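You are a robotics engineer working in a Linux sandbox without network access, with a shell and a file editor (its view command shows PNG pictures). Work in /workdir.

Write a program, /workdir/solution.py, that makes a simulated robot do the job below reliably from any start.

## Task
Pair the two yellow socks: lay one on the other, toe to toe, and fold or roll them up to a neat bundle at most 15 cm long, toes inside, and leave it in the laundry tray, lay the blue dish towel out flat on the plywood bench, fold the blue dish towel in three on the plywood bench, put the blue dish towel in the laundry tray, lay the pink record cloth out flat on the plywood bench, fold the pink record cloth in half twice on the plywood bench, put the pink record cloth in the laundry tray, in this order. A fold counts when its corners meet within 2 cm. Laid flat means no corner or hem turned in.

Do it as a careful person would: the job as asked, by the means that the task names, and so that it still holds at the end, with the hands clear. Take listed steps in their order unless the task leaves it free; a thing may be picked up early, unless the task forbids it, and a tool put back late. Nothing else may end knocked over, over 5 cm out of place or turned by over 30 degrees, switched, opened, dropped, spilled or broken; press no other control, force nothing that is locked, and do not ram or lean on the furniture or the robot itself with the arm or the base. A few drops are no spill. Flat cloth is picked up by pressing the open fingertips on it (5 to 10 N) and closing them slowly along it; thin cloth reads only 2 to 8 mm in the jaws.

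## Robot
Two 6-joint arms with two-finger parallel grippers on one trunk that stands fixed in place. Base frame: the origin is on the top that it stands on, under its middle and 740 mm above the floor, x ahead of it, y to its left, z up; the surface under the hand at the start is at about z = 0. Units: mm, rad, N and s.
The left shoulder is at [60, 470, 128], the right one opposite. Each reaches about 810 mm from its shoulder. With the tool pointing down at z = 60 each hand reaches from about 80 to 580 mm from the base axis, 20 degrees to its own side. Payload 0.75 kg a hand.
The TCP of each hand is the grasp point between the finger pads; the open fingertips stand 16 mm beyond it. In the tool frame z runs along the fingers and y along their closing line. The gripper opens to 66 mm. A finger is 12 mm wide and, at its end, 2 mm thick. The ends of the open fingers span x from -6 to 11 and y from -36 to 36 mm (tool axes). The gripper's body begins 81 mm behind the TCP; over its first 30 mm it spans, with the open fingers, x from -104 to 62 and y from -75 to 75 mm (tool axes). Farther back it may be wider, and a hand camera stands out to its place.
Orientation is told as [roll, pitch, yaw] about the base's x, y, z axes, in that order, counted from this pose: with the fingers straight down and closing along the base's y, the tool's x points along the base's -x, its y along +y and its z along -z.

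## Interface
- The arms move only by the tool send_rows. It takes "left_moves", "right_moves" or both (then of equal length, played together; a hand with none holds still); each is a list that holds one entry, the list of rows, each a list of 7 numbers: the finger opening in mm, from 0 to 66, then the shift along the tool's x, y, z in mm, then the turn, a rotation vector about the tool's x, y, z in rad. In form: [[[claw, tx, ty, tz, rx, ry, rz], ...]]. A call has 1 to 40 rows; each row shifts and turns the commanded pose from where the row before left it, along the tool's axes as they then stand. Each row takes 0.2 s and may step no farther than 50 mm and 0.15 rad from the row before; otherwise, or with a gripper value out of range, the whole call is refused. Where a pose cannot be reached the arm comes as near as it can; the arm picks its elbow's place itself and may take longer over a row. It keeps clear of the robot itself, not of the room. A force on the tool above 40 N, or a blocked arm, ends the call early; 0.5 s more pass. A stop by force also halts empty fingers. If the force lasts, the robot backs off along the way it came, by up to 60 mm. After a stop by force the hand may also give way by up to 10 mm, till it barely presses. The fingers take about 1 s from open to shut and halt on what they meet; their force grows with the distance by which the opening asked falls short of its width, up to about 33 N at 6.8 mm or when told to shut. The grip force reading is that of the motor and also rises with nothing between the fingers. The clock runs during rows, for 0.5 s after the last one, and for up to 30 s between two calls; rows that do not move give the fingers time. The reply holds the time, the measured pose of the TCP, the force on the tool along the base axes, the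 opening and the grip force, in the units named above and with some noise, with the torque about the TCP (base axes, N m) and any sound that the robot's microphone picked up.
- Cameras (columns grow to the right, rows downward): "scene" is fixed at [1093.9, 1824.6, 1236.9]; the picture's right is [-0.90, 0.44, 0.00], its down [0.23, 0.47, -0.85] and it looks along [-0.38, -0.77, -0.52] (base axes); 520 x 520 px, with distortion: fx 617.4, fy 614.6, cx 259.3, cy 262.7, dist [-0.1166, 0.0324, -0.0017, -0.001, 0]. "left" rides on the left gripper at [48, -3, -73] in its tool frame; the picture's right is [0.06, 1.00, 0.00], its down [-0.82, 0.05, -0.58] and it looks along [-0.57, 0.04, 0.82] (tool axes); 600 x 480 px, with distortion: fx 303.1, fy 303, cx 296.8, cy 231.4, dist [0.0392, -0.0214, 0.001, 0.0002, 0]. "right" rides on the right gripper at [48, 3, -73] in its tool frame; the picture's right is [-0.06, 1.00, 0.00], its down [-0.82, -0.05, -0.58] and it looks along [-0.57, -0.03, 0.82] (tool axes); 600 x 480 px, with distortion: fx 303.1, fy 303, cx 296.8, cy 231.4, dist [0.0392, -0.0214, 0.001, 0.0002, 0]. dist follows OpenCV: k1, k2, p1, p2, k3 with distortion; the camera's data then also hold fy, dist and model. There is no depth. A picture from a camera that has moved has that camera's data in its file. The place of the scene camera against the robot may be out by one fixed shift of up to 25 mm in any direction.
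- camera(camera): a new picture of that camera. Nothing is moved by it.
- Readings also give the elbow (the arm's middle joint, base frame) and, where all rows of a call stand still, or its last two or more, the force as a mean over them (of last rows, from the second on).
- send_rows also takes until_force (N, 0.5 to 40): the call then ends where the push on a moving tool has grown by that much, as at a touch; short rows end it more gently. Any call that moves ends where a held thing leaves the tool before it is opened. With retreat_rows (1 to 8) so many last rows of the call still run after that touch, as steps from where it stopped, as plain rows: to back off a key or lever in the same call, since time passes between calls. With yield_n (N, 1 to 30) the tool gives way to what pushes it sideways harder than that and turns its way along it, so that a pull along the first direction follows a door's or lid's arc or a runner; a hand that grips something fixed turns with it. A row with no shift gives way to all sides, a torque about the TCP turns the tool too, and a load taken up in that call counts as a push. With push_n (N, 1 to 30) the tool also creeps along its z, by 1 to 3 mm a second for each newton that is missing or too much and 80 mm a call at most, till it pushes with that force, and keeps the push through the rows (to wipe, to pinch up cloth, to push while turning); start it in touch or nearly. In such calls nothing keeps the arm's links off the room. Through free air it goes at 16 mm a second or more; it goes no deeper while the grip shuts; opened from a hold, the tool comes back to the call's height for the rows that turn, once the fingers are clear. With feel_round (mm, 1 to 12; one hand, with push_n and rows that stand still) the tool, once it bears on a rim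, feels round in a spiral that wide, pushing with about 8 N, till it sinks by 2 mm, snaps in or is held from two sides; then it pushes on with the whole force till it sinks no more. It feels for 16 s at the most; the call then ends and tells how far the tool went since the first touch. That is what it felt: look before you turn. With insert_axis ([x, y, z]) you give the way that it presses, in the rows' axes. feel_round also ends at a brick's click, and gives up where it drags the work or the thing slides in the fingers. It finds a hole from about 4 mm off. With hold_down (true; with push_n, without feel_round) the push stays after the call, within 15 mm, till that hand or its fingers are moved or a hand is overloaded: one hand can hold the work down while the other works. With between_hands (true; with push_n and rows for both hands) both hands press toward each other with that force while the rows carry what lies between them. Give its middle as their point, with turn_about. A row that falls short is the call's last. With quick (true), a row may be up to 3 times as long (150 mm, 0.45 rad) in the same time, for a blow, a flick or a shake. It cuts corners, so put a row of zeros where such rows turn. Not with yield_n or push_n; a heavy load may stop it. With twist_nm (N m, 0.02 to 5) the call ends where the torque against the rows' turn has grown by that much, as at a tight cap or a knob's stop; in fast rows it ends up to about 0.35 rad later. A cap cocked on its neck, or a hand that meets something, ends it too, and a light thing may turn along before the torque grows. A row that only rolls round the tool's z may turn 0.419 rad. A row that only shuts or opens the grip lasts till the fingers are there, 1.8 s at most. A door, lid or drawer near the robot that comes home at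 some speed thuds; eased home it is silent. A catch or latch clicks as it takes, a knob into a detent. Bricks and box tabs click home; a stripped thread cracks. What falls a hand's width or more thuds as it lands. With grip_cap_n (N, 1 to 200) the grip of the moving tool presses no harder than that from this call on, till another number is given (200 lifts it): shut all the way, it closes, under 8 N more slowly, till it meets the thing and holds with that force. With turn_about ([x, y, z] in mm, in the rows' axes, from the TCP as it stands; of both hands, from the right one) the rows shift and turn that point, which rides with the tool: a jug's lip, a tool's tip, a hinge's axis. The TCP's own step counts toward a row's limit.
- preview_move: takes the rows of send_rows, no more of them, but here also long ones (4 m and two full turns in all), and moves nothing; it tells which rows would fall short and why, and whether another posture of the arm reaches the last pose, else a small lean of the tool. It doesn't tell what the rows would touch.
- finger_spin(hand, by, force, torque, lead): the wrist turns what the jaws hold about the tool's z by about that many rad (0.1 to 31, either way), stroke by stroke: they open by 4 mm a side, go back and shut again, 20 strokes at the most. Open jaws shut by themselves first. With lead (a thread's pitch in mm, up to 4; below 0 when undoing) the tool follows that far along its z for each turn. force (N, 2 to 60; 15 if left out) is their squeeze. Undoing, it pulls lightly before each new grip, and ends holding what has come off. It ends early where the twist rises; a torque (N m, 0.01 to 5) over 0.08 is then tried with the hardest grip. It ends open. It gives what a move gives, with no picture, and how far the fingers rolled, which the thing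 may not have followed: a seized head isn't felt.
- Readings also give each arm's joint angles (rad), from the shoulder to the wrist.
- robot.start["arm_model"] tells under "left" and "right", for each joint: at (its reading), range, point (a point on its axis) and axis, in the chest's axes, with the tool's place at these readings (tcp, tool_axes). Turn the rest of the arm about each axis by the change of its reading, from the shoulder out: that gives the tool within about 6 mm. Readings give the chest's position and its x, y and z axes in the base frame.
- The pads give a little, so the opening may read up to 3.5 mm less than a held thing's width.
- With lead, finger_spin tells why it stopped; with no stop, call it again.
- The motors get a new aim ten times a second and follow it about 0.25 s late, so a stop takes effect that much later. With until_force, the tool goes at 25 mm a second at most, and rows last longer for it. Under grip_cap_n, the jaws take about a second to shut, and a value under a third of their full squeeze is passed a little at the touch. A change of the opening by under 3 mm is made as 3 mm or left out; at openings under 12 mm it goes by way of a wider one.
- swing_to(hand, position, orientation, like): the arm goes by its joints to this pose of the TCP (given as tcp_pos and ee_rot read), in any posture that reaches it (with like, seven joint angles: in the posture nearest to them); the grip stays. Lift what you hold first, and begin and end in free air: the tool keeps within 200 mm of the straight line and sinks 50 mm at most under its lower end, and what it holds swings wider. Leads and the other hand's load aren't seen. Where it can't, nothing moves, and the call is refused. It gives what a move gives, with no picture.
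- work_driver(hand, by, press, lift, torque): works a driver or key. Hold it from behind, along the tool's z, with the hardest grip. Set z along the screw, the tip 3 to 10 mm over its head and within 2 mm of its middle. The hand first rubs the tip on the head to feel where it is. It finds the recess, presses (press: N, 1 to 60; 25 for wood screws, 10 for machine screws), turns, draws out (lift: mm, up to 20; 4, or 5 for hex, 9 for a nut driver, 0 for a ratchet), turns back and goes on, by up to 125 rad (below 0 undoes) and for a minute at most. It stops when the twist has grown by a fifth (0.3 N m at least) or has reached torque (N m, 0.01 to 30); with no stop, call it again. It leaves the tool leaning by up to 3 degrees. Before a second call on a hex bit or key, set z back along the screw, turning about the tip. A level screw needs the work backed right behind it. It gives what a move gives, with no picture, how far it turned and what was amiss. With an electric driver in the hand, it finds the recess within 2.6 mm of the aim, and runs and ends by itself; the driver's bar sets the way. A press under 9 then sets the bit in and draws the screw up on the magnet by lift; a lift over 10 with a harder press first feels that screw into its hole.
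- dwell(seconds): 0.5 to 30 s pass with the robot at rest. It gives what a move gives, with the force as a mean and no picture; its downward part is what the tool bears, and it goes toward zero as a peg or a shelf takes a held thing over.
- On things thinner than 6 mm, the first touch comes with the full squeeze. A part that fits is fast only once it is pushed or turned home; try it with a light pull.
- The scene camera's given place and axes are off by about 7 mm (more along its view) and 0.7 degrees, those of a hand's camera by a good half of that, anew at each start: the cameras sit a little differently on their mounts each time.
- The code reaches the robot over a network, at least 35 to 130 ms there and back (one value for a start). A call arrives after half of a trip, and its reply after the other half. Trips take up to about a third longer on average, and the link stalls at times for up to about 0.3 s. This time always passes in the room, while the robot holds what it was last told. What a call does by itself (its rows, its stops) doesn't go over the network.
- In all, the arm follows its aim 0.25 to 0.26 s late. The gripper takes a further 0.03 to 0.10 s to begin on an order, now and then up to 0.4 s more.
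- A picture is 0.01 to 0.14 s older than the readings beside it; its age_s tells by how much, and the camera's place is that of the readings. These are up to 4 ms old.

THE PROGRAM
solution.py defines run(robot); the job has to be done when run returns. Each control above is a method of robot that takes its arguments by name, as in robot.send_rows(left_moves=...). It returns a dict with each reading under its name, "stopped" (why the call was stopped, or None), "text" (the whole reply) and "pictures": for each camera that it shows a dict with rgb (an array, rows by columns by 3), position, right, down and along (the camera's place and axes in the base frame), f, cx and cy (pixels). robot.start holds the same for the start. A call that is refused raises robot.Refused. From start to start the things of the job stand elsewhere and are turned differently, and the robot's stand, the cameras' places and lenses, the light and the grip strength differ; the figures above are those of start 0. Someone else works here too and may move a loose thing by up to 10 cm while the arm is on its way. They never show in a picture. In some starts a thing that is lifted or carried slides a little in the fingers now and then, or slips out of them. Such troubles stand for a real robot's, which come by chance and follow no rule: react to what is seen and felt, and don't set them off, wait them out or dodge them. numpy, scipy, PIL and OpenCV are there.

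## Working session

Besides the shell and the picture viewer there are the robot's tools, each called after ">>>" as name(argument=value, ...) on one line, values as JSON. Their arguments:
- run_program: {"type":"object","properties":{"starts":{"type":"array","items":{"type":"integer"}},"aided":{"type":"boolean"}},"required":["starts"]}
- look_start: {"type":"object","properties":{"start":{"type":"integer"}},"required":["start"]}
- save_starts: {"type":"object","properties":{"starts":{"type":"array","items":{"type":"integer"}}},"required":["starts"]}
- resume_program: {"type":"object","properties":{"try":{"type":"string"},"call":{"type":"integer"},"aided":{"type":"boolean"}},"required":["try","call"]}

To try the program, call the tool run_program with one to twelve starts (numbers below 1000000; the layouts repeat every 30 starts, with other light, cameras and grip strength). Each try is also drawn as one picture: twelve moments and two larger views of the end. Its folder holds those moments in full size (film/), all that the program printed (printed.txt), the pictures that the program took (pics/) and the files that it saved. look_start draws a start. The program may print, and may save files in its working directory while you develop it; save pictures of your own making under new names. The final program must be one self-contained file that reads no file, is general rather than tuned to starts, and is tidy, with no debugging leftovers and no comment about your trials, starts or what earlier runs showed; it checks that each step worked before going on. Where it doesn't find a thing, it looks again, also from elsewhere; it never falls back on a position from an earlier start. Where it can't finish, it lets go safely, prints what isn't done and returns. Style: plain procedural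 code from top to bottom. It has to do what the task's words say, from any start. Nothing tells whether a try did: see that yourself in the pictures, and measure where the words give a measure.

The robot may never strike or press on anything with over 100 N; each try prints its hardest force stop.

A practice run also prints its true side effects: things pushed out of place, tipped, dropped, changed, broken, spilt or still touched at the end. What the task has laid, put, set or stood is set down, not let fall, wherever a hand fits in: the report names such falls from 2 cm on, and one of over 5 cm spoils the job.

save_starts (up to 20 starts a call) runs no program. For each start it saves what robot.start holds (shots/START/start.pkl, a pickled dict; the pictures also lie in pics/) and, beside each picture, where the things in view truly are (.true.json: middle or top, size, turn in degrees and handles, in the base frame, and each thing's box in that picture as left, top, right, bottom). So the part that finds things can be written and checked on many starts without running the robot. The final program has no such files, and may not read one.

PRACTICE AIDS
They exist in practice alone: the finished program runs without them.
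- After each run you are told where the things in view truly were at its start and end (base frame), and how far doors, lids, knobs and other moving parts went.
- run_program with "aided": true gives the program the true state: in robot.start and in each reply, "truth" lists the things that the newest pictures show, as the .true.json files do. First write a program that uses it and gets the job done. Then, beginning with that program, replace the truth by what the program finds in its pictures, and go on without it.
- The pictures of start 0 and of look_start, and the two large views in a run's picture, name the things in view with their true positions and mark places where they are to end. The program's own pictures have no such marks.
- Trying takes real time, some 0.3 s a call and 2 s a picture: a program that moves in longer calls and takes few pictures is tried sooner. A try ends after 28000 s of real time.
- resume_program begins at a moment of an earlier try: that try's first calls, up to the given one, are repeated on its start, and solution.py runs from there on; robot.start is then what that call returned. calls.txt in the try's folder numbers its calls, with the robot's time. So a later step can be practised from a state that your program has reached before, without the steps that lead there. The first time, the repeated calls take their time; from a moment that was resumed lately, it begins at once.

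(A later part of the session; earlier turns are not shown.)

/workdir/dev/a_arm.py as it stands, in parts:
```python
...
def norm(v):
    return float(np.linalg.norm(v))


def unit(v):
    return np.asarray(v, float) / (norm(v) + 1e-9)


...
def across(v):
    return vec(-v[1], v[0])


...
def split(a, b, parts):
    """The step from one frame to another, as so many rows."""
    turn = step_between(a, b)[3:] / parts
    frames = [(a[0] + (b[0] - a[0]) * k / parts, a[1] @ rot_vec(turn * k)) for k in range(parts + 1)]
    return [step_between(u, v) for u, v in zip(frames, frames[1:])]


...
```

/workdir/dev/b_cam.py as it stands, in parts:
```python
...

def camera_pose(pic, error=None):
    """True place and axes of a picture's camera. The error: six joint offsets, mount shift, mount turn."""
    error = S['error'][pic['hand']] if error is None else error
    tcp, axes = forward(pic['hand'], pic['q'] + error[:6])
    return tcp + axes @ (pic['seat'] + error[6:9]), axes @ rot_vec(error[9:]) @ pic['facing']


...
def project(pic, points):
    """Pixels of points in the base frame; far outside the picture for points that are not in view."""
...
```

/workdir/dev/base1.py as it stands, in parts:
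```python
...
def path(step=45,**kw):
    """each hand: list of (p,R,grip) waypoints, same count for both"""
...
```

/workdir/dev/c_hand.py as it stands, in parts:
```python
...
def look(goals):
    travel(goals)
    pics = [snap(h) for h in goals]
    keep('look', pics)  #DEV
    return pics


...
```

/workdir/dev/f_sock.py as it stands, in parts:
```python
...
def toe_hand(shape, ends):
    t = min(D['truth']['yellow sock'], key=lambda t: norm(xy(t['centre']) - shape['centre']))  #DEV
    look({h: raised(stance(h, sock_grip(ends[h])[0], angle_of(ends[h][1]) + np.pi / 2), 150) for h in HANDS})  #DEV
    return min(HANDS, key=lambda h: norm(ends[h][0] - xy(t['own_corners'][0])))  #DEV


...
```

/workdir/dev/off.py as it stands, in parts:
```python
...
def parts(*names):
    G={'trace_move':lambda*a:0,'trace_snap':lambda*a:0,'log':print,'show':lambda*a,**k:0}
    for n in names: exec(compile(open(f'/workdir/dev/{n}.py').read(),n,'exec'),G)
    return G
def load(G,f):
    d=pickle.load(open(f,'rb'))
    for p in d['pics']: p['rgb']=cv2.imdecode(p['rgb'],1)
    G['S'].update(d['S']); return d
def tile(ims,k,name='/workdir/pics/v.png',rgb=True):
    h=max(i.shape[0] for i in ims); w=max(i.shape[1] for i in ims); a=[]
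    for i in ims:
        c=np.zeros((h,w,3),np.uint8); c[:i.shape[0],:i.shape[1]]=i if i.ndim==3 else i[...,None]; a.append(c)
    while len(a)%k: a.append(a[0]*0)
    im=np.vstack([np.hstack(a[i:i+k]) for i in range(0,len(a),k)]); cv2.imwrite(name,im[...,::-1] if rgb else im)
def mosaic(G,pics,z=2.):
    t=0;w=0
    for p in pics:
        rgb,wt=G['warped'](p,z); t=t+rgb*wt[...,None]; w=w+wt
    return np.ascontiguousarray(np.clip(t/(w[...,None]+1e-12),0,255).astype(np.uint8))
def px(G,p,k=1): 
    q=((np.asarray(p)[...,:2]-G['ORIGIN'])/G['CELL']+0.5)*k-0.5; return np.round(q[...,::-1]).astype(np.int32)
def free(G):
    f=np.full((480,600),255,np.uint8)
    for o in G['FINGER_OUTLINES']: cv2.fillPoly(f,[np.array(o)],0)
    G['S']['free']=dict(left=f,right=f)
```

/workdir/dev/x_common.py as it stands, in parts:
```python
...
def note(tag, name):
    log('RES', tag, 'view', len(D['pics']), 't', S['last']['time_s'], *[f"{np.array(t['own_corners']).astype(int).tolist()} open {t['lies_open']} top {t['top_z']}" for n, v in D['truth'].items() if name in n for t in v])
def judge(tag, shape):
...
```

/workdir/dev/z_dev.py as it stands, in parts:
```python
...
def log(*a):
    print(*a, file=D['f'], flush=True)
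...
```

View /workdir/pics/v.png

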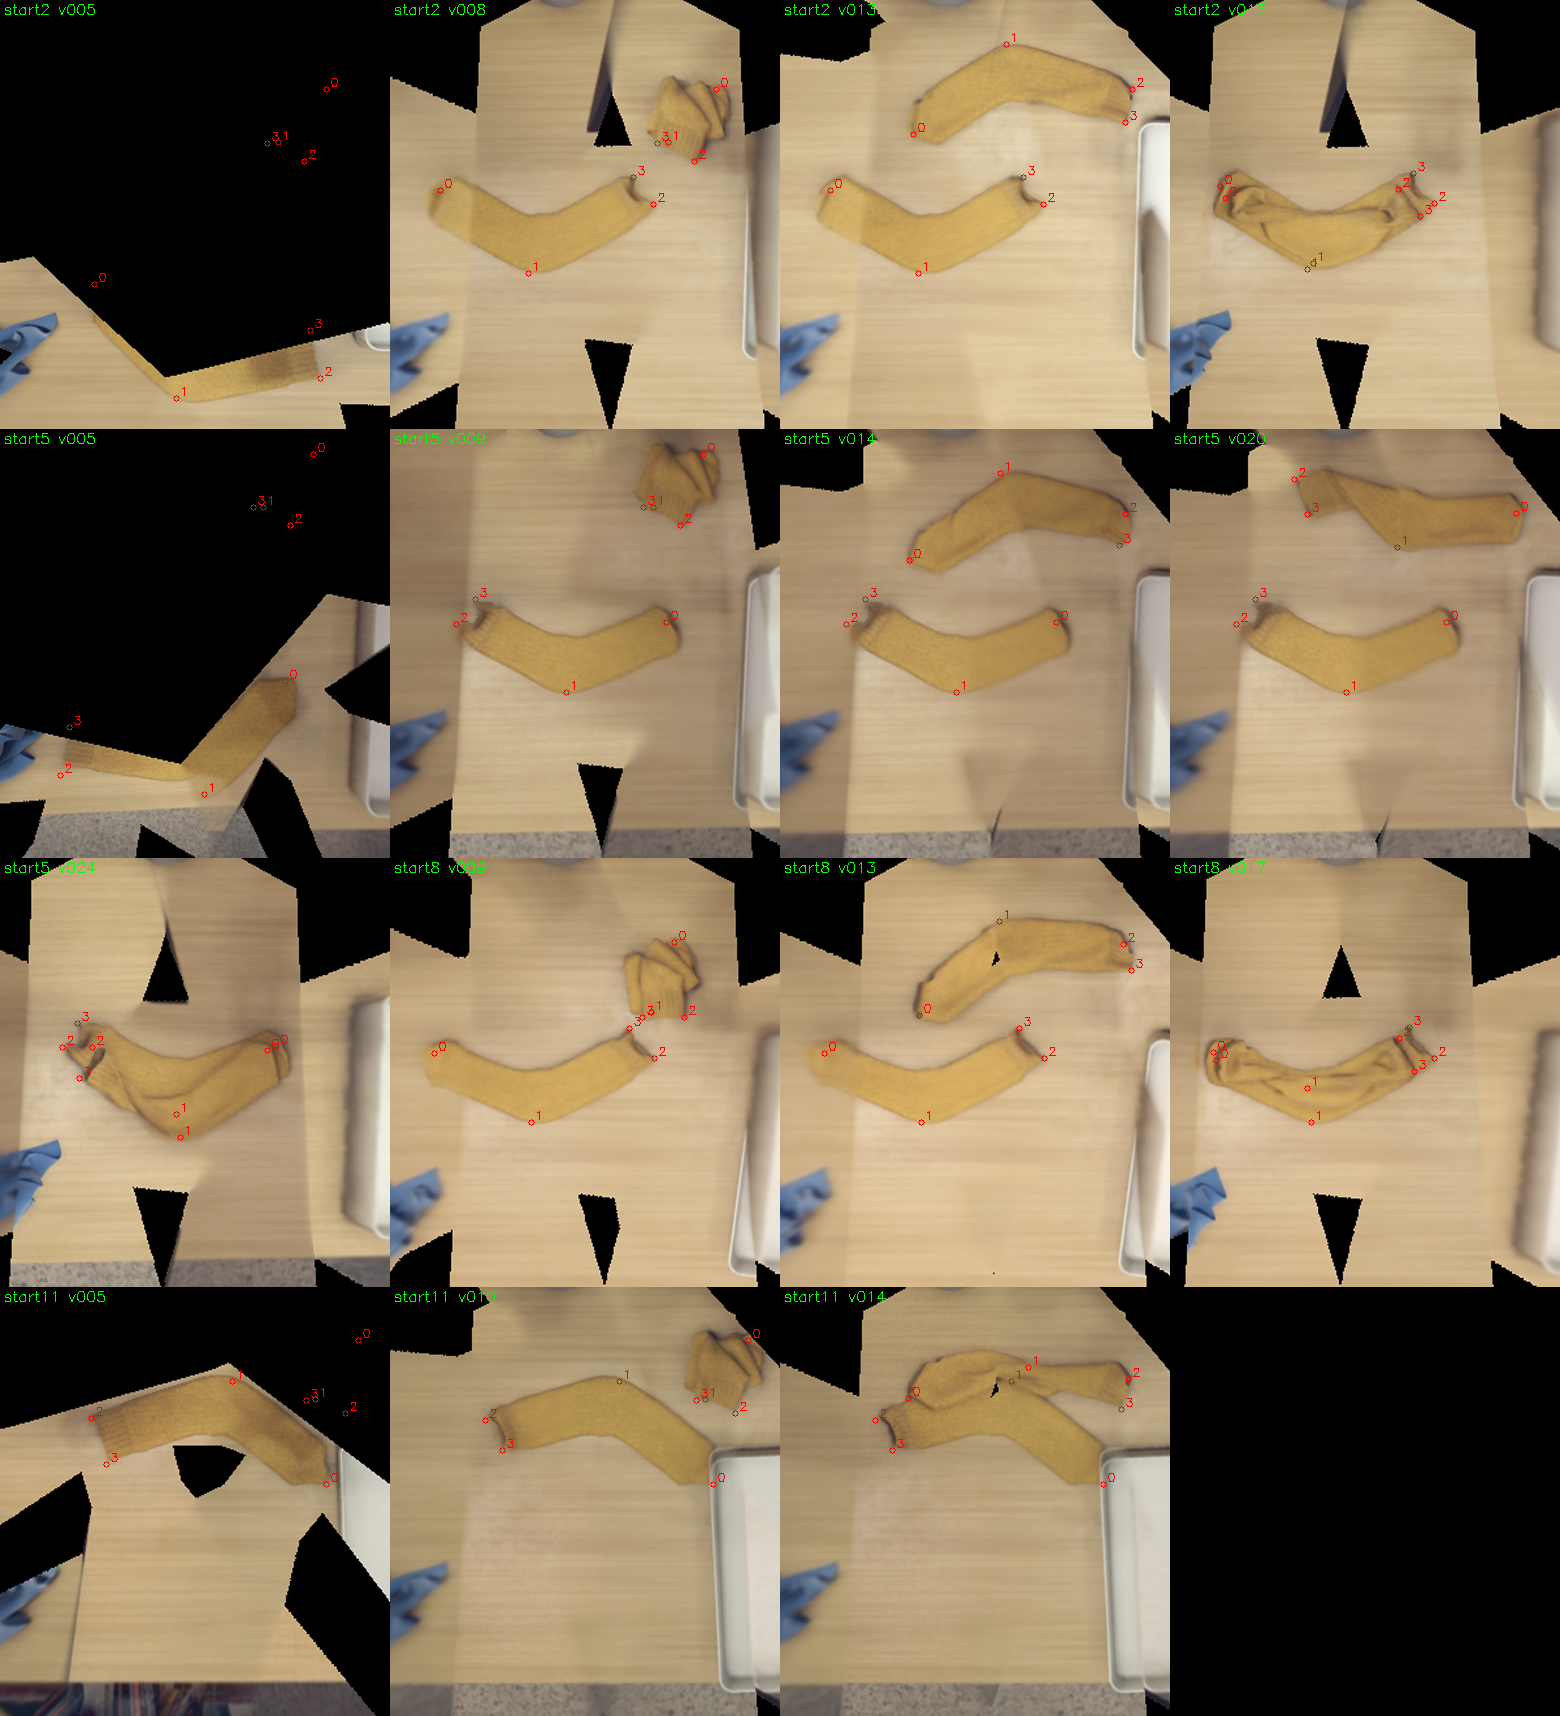

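```bash
cd /workdir; cat > dev/t5.py <<'P'
import sys; sys.path.insert(0,'/workdir/dev')
from off import *
np.set_printoptions(precision=2,suppress=True)
G=parts('a_arm','b_cam','d_see'); free(G); globals().update({k:G[k] for k in ('norm','unit','across','project','camera_pose','vec')})
def ribbing(pic, end, inward):
    steps=np.arange(-32,32)*0.8
    flat=end+(28+steps[:,None,None])*inward+steps[None,:,None]*across(inward)
    u,v=project(pic,np.dstack([flat,np.full(flat.shape[:2],5.0)]))
    rgb=cv2.remap(pic['rgb'].astype(np.float32),u,v,cv2.INTER_LINEAR)+2
    grey=np.log(rgb[...,:2].sum(-1)); grey=np.clip(grey-cv2.GaussianBlur(grey,(0,0),3),-0.06,0.06)
    power=np.abs(np.fft.fft2(grey*np.outer(np.hanning(64),np.hanning(64))))
    fa,fb=np.meshgrid(*[np.fft.fftfreq(64,0.8)]*2,indexing='ij'); r=np.hypot(fa,fb)
    band=(r>1/8.5)&(r<1/5)&(np.abs(fa)<0.6*np.abs(fb))
    k=np.argmax(power*band)
    return power[band].max(),1/r.ravel()[k],np.median(power[(r>1/8.5)&(r<1/5)]),rgb,np.fft.fftshift(power)
ims=[]
for f in sorted(glob.glob('/workdir/runs/01[36]_start*/v*look.pkl')):
    if not any(f'start{k}/' in f for k in (2,5,8,11)): continue
    d=load(G,f)
    for pic in d['pics']:
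        place,axes=camera_pose(pic)
        if place[2]>290: continue
        tip=G['forward'](pic['hand'],pic['q']+G['S']['error'][pic['hand']][:6]); tip=tip[0]+tip[1][:,2]*16
        for t in d['truth'].get('yellow sock',[]):
            if t['lies_open']<0.8: continue
            c=np.array(t['own_corners'])[:,:2]; neck=np.array(t['neck'][:2]); mid=(neck+c[1])/2
            for name,e in (('toe',c[0]),('cuff',c[2:].mean(0))):
                if norm(e-tip[:2])<70:
                    a,per,med,rgb,pw=ribbing(pic,e,unit(mid-e))
                    im=np.hstack([cv2.resize(np.clip(rgb*1.2,0,255).astype(np.uint8),None,fx=2,fy=2),cv2.resize(np.dstack([np.clip(pw*25,0,255).astype(np.uint8)]*3),None,fx=2,fy=2,interpolation=0)])
                    cv2.putText(im,f"{name} {a:.1f} {per:.1f} {med:.1f} {f.split('/')[-2][9:]} {f.split('/')[-1][1:4]}",(2,12),0,0.45,(0,255,0),1); ims.append((name,im))
tile([i for n,i in sorted(ims,key=lambda x:x[0])],7)
P
python3 dev/t5.py
```

```text
Traceback (most recent call last):
  File "/workdir/dev/t5.py", line 21, in <module>
    place,axes=camera_pose(pic)
               ~~~~~~~~~~~^^^^^
  File "b_cam", line 25, in camera_pose
TypeError: unsupported operand type(s) for +: 'NoneType' and 'float'
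```

View /workdir/pics/v.png

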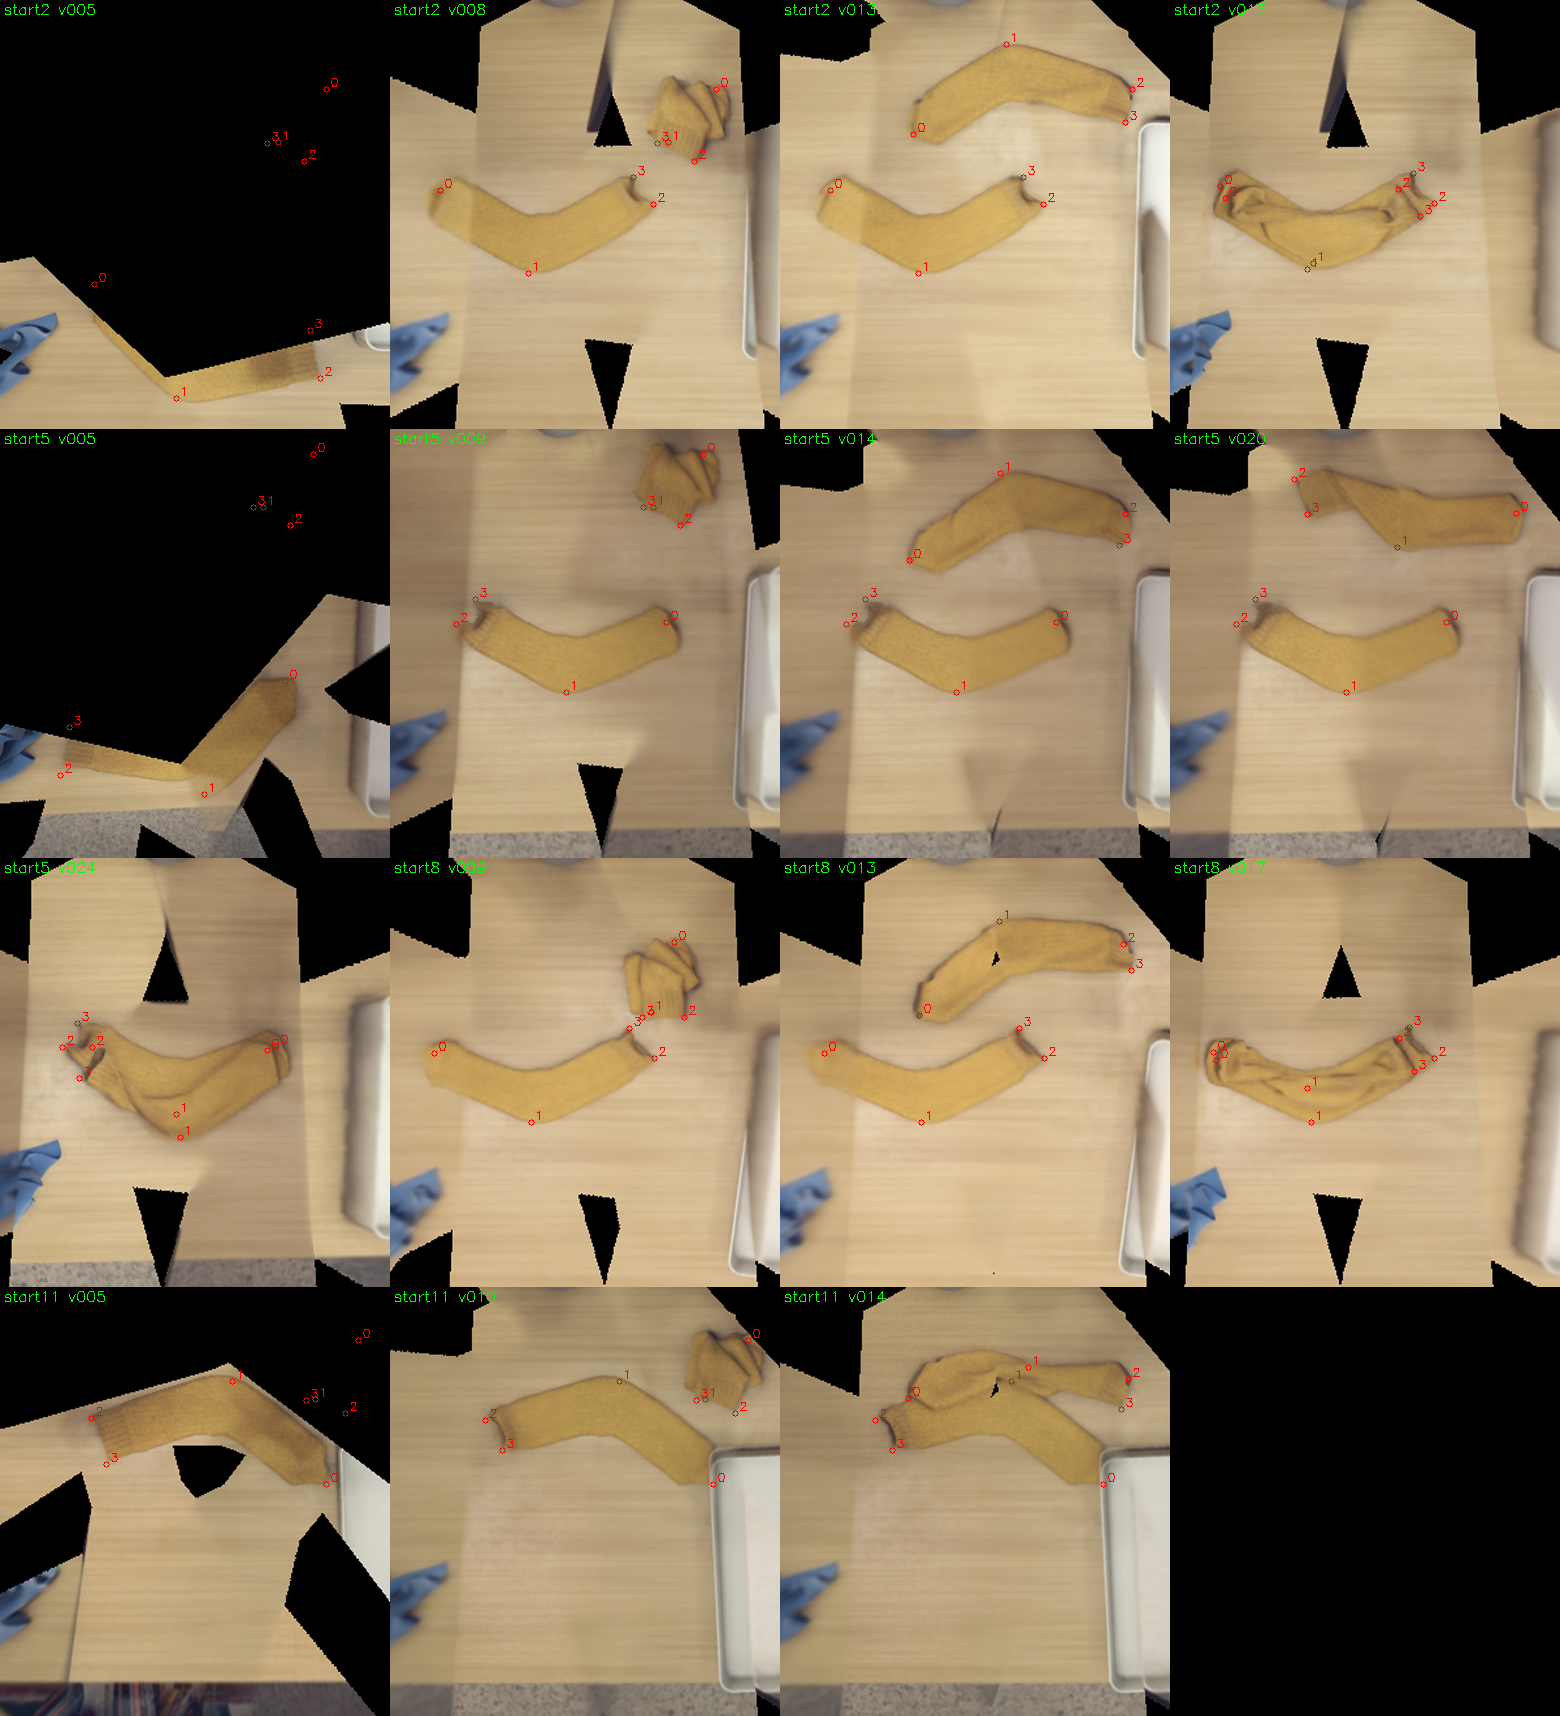

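```bash
cd /workdir; sed -i "s/^        place,axes=camera_pose(pic)/        if pic['q'] is None: continue\n        place,axes=camera_pose(pic)/" dev/t5.py; python3 dev/t5.py && echo ok
```

```text
ok
```

View /workdir/pics/v.png

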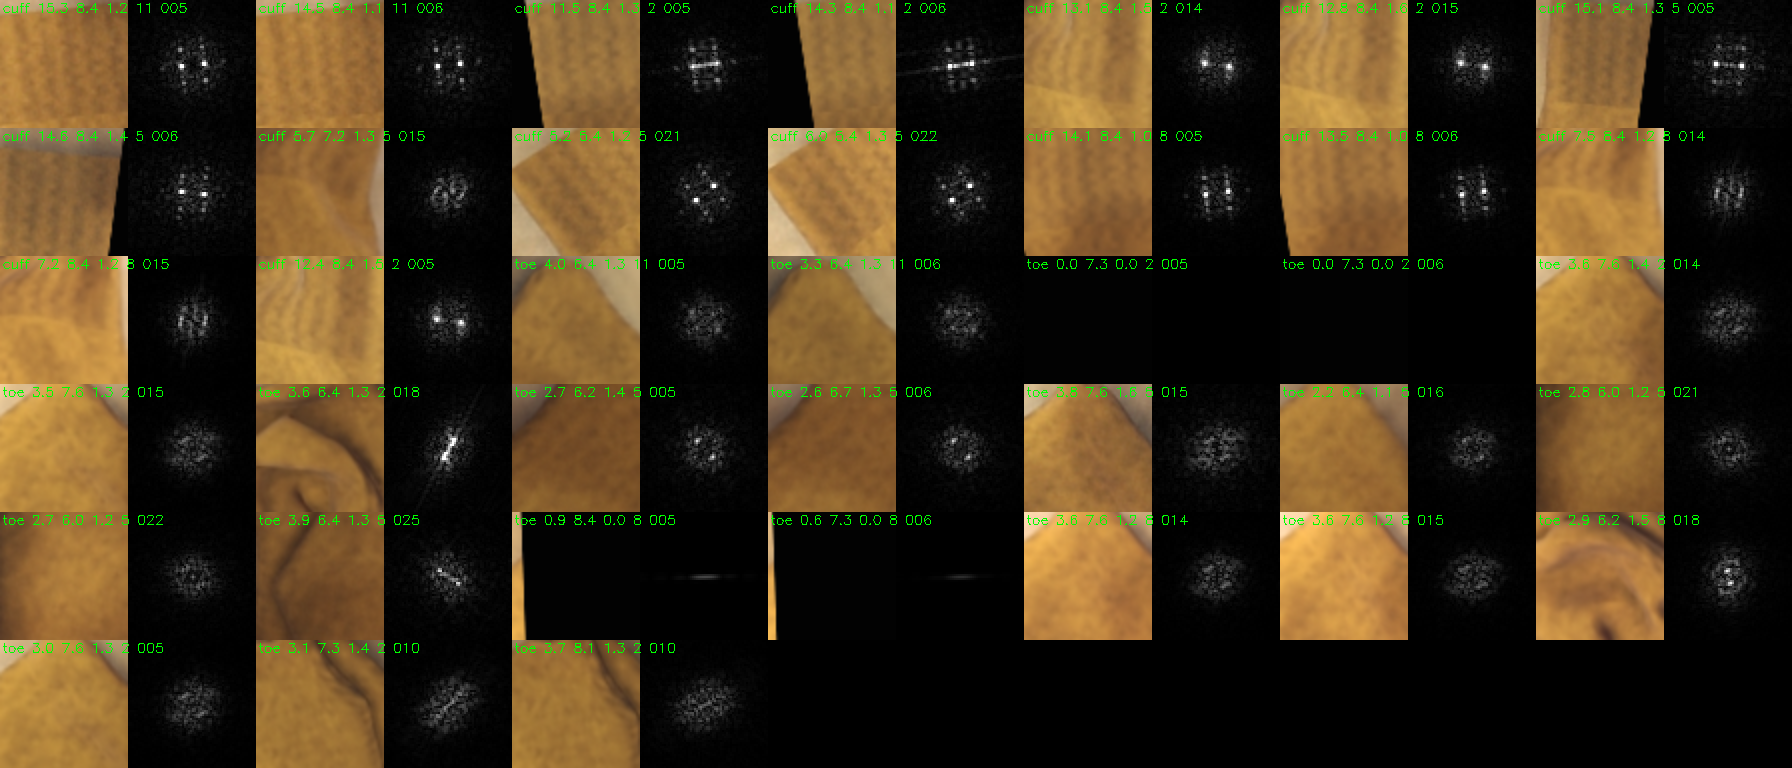

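```bash
cd /workdir; grep -h "RES flat?\|RES laid\|RES fold [12]\|RES in tray" runs/015_start0/log.txt | cut -c1-260; for s in 0 3 6 9 1 4 7 10; do echo == $s; grep -h "RES flat\|RES folded\|RES in tray" runs/013_start$s/log.txt | sed 's/view [0-9]* t//; s/box .* off/off/; s/\[\[[-0-9, ]*\], \[[-0-9, ]*\], \[[-0-9, ]*\], \[[-0-9, ]*\]\] open/open/' | cut -c5-140 | paste -sd'|' | sed 's/flatten //g; s/share //g' | cut -c1-900; done
```

```text
RES laid view 9 t 184.8 [[570, -127, 10], [564, 144, 17], [191, 153, 1], [195, -124, 1]] open 0.97 top 17.0
RES flat? [394.5  393.18] [280.75 282.59] 6.9 1.017
RES fold 1 sides [[251.0, 263.0], [281.0, 289.0]] box [[191.0, -126.0], [179.0, 155.0], [442.0, -126.0], [442.0, 163.0]] off [[-116, 4], [-124, -11], [18, 0], [16, 4]] view 13 t 209.4 [[326, -122, 2], [318, 152, 3], [197, 155, 1], [207, -122, 1]] open 0.62 top
RES fold 2 sides [[145.0, 143.0], [289.0, 275.0]] box [[322.0, -129.0], [312.0, 160.0], [466.0, -115.0], [455.0, 160.0]] off [[4, 9], [7, -5], [8, -10], [-27, 13]] view 16 t 230.0 [[326, -120, 3], [319, 155, 7], [463, 150, 14], [439, -102, 29]] open 0.35 top 2
RES in tray sides [[157.0, 137.0], [275.0, 274.0]] box [[345.0, 309.0], [334.0, 584.0], [501.0, 319.0], [470.0, 592.0]] off [[13, -1], [34, -16], [-3, -1], [-11, 12]] view 21 t 249.5 [[358, 308, 10], [368, 568, 7], [467, 591, 5], [490, 331, 17]] open 0.36 top 
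== 0
0 0.22  64.5 open 0.21 top 71.0|1 0.51  86.3 open 0.5 top 39.0|2 0.62  109.4 open 0.59 top 23.0|3 0.99  130.9 open 0.93 top 18.0|flat? [372.74 418.51] [291.14 251.04] 15.6 0.988|4 1.04  152.3 open 0.98 top 21.0|flat? [412.41 401.22] [284.4  275.81] 16.2 1.041|5 0.96  173.5 open 0.92 top 21.0|flat? [375.81 368.89] [279.62 285.  ] 7.7 0.964|6 1.04  194.7 open 0.98 top 18.0|flat? [402.13 410.7 ] [282.81 279.44] 14.0 1.038|7 0.94  216.4 open 0.88 top 19.0|flat? [357.99 358.03] [284.76 281.24] 6.7 0.943|8 0.96  237.9 open 0.91 top 25.0|flat? [357.85 382.07] [285.24 283.17] 9.8 0.958|9 0.98  259.3 open 0.93 top 18.0|flat? [373.14 379.92] [284.27 280.42] 7.0 0.977|10 1.02  285.0 open 0.96 top 17.0|flat? [383.93 416.22] [282.19 282.86] 17.1 1.025|11 0.96  310.5 open 0.92 top 20.0|flat? [364.34 372.76] [285.59 283.91] 10.6 0.961|12 0.98  331.8 open 0.93 top 23.0|flat? [377.53 377.12] [280.83 283.
== 3
0 0.22  68.7 open 0.21 top 71.0|1 0.50  91.2 open 0.51 top 28.0|2 0.61  110.9 open 0.61 top 26.0|3 0.83  135.3 open 0.8 top 27.0
== 6
0 0.22  58.0 open 0.21 top 71.0|1 0.47  82.5 open 0.47 top 24.0|2 0.61  108.3 open 0.6 top 23.0|3 0.77  136.7 open 0.75 top 28.0|4 0.70  162.3 open 0.69 top 33.0|5 0.48  184.8 open 0.48 top 61.0|6 0.55  209.4 open 0.55 top 45.0|7 0.42  234.5 open 0.41 top 34.0
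== 9
0 0.22  58.4 open 0.21 top 71.0|1 0.47  81.3 open 0.48 top 32.0|2 0.72  101.5 open 0.69 top 33.0|3 0.98  124.4 open 0.95 top 20.0|flat? [249.79 277.89] [418.   399.49] 9.5 0.981|4 1.01  144.1 open 0.98 top 17.0|flat? [277.02 267.15] [416.08 403.83] 19.2 1.008|5 0.92  166.7 open 0.91 top 17.0|flat? [249.98 243.53] [412.63 398.87] 12.7 0.919|6 1.02  187.0 open 0.99 top 16.0|flat? [272.75 270.6 ] [411.21 411.51] 10.9 1.024|7 0.93  207.0 open 0.92 top 16.0|flat? [248.72 253.43] [413.82 396.43] 12.1 0.934|8 0.89  226.8 open 0.88 top 17.0|9 0.94  246.4 open 0.91 top 21.0|flat? [263.03 244.06] [413.9  403.86] 18.7 0.939|10 0.57  268.3 open 0.57 top 43.0|11 0.65  291.2 open 0.65 top 35.0|12 0.66  310.9 open 0.65 top 34.0|13 0.49  337.1 open 0.5 top 22.0
== 1
0 0.29  43.6 open 0.26 top 53.0|1 0.31  63.4 open 0.27 top 50.0|2 0.43  85.8 open 0.4 top 45.0|3 0.44  101.3 open 0.4 top 47.0|4 0.44  118.3 open 0.4 top 46.0|5 0.42  139.7 open 0.4 top 40.0|6 0.46  157.6 open 0.43 top 26.0|7 0.69  178.1 open 0.62 top 44.0|8 1.12  196.9 open 0.98 top 16.0|flat? [263.29 264.38] [262.77 264.09] 8.5 1.118|folded True sides [[126.0, 129.0], [265.0, 270.0]] off [[-6, 1], [1, 3], [-9, -3], [-10, -7]]  213.0 open 0.51 top 15.0|folded True sides [[124.0, 135.0], [128.0, 140.0]] off [[-11, 15], [-6, 17], [11, -15], [32, -48]]  235.2 open 0.26 top 41.0|in tray sides [[142.0, 121.0], [130.0, 127.0]] off [[-4, 26], [10, 22], [5, 4], [-10, 13]]  271.0 open 0.25 top 45.0
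== 4
0 0.33  42.5 open 0.32 top 41.0|1 0.47  63.6 open 0.44 top 28.0|2 0.77  84.0 open 0.69 top 32.0|3 1.11  103.3 open 0.99 top 20.0|flat? [260.97 267.48] [266.45 258.26] 11.8 1.113|4 1.12  122.2 open 0.98 top 15.0|flat? [258.92 265.82] [263.03 266.81] 11.6 1.119|5 1.05  141.5 open 0.92 top 19.0|flat? [244. 244.] [266. 266.] 10.6 1.048|6 0.98  160.8 open 0.87 top 16.0|flat? [225.55 230.67] [269.09 261.33] 10.9 0.979|7 1.03  179.5 open 0.91 top 17.0|flat? [246.81 243.52] [266.3  260.24] 10.2 1.034|8 0.98  198.5 open 0.87 top 16.0|flat? [229.47 230.09] [266.61 262.72] 11.5 0.983|9 1.05  217.8 open 0.92 top 17.0|flat? [245.88 243.11] [265.32 268.52] 10.0 1.049|folded True sides [[119.0, 107.0], [264.0, 270.0]] off [[-5, -2], [18, 14], [7, 3], [20, -10]]  235.6 open 0.45 top 21.0|folded True sides [[128.0, 128.0], [127.0, 132.0]] off [[7, 1], [20, 4], [11, 5], [47, 26]]  253.3 open 0.25 top 27.0
== 7
0 0.33  45.4 open 0.31 top 50.0|1 0.31  70.4 open 0.3 top 40.0|2 0.32  92.2 open 0.31 top 38.0|3 0.70  120.1 open 0.63 top 32.0|4 1.08  146.6 open 0.95 top 17.0|flat? [258.95 262.94] [260.81 257.34] 11.0 1.083|5 1.06  166.2 open 0.93 top 18.0|flat? [246.01 264.82] [264.97 261.02] 19.6 1.058|6 0.93  191.3 open 0.83 top 17.0|flat? [229.76 211.2 ] [263.39 258.15] 20.5 0.927|7 0.88  212.1 open 0.78 top 17.0|8 1.05  237.1 open 0.92 top 19.0|flat? [246.19 263.14] [258.5  264.33] 21.8 1.052|9 0.93  262.6 open 0.83 top 17.0|flat? [226.75 212.98] [266.01 255.52] 12.0 0.927|10 0.94  283.1 open 0.83 top 24.0|flat? [210.93 237.29] [263.   260.08] 13.9 0.937|11 0.97  308.9 open 0.87 top 17.0|flat? [228.25 234.69] [262.44 255.75] 14.8 0.966|12 0.95  330.5 open 0.84 top 27.0|flat? [214.25 236.31] [262.92 264.54] 14.6 0.951
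== 10
0 0.30  44.9 open 0.29 top 47.0|1 0.41  61.1 open 0.3 top 44.0|2 0.41  67.2 open 0.3 top 44.0|3 0.39  86.6 open 0.31 top 41.0|4 0.48  105.6 open 0.44 top 23.0|5 0.69  127.0 open 0.66 top 32.0|6 0.52  148.6 open 0.47 top 46.0|7 1.03  167.5 open 0.95 top 26.0|flat? [246.94 267.52] [257.18 247.74] 26.9 1.031|8 1.05  188.5 open 0.95 top 17.0|flat? [256.23 267.92] [257.11 248.4 ] 20.9 1.053|9 1.02  209.4 open 0.91 top 20.0|flat? [246.86 251.77] [260.36 253.87] 23.4 1.016|10 1.02  230.2 open 0.91 top 22.0|flat? [237.02 271.43] [260.34 253.66] 27.5 1.023|11 1.02  251.3 open 0.92 top 24.0|flat? [246.27 250.22] [262.77 254.11] 21.9 1.016|12 1.03  271.4 open 0.92 top 17.0|flat? [240.73 262.77] [259.06 258.35] 25.0 1.026|13 0.91  293.9 open 0.81 top 25.0|flat? [231.46 206.53] [267.53 254.1 ] 24.3 0.907|14 0.89  315.3 open 0.81 top 27.0|15 0.96  337.0 open 0.86 top 18.0|flat? [243.66 233.78] [255.79
```

```bash
cd /workdir; cat > dev/t6.py <<'P'
import sys; sys.path.insert(0,'/workdir/dev')
from off import *
np.set_printoptions(precision=2,suppress=True)
G=parts('a_arm','b_cam','d_see'); free(G); ims=[]
for r in sorted(glob.glob('/workdir/runs/013_start*'))+[f'/workdir/runs/009_start{k}' for k in (12,13,14)]:
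    f=glob.glob(r+'/v001*.pkl')
    if not f: print('none',r); continue
    d=load(G,f[0]); m=mosaic(G,d['pics'],2.)
    for col,c in (('blue',(0,0,255)),('pink',(255,0,0)),('yellow',(0,255,0))):
        for x in G['patches'](d['pics'],col,8.,300): cv2.polylines(m,[px(G,x['line'])],True,c,1)
    ims.append(cv2.resize(m,None,fx=0.72,fy=0.72,interpolation=cv2.INTER_AREA))
tile(ims,4)
P
python3 dev/t6.py && echo ok
```

```text
ok
```

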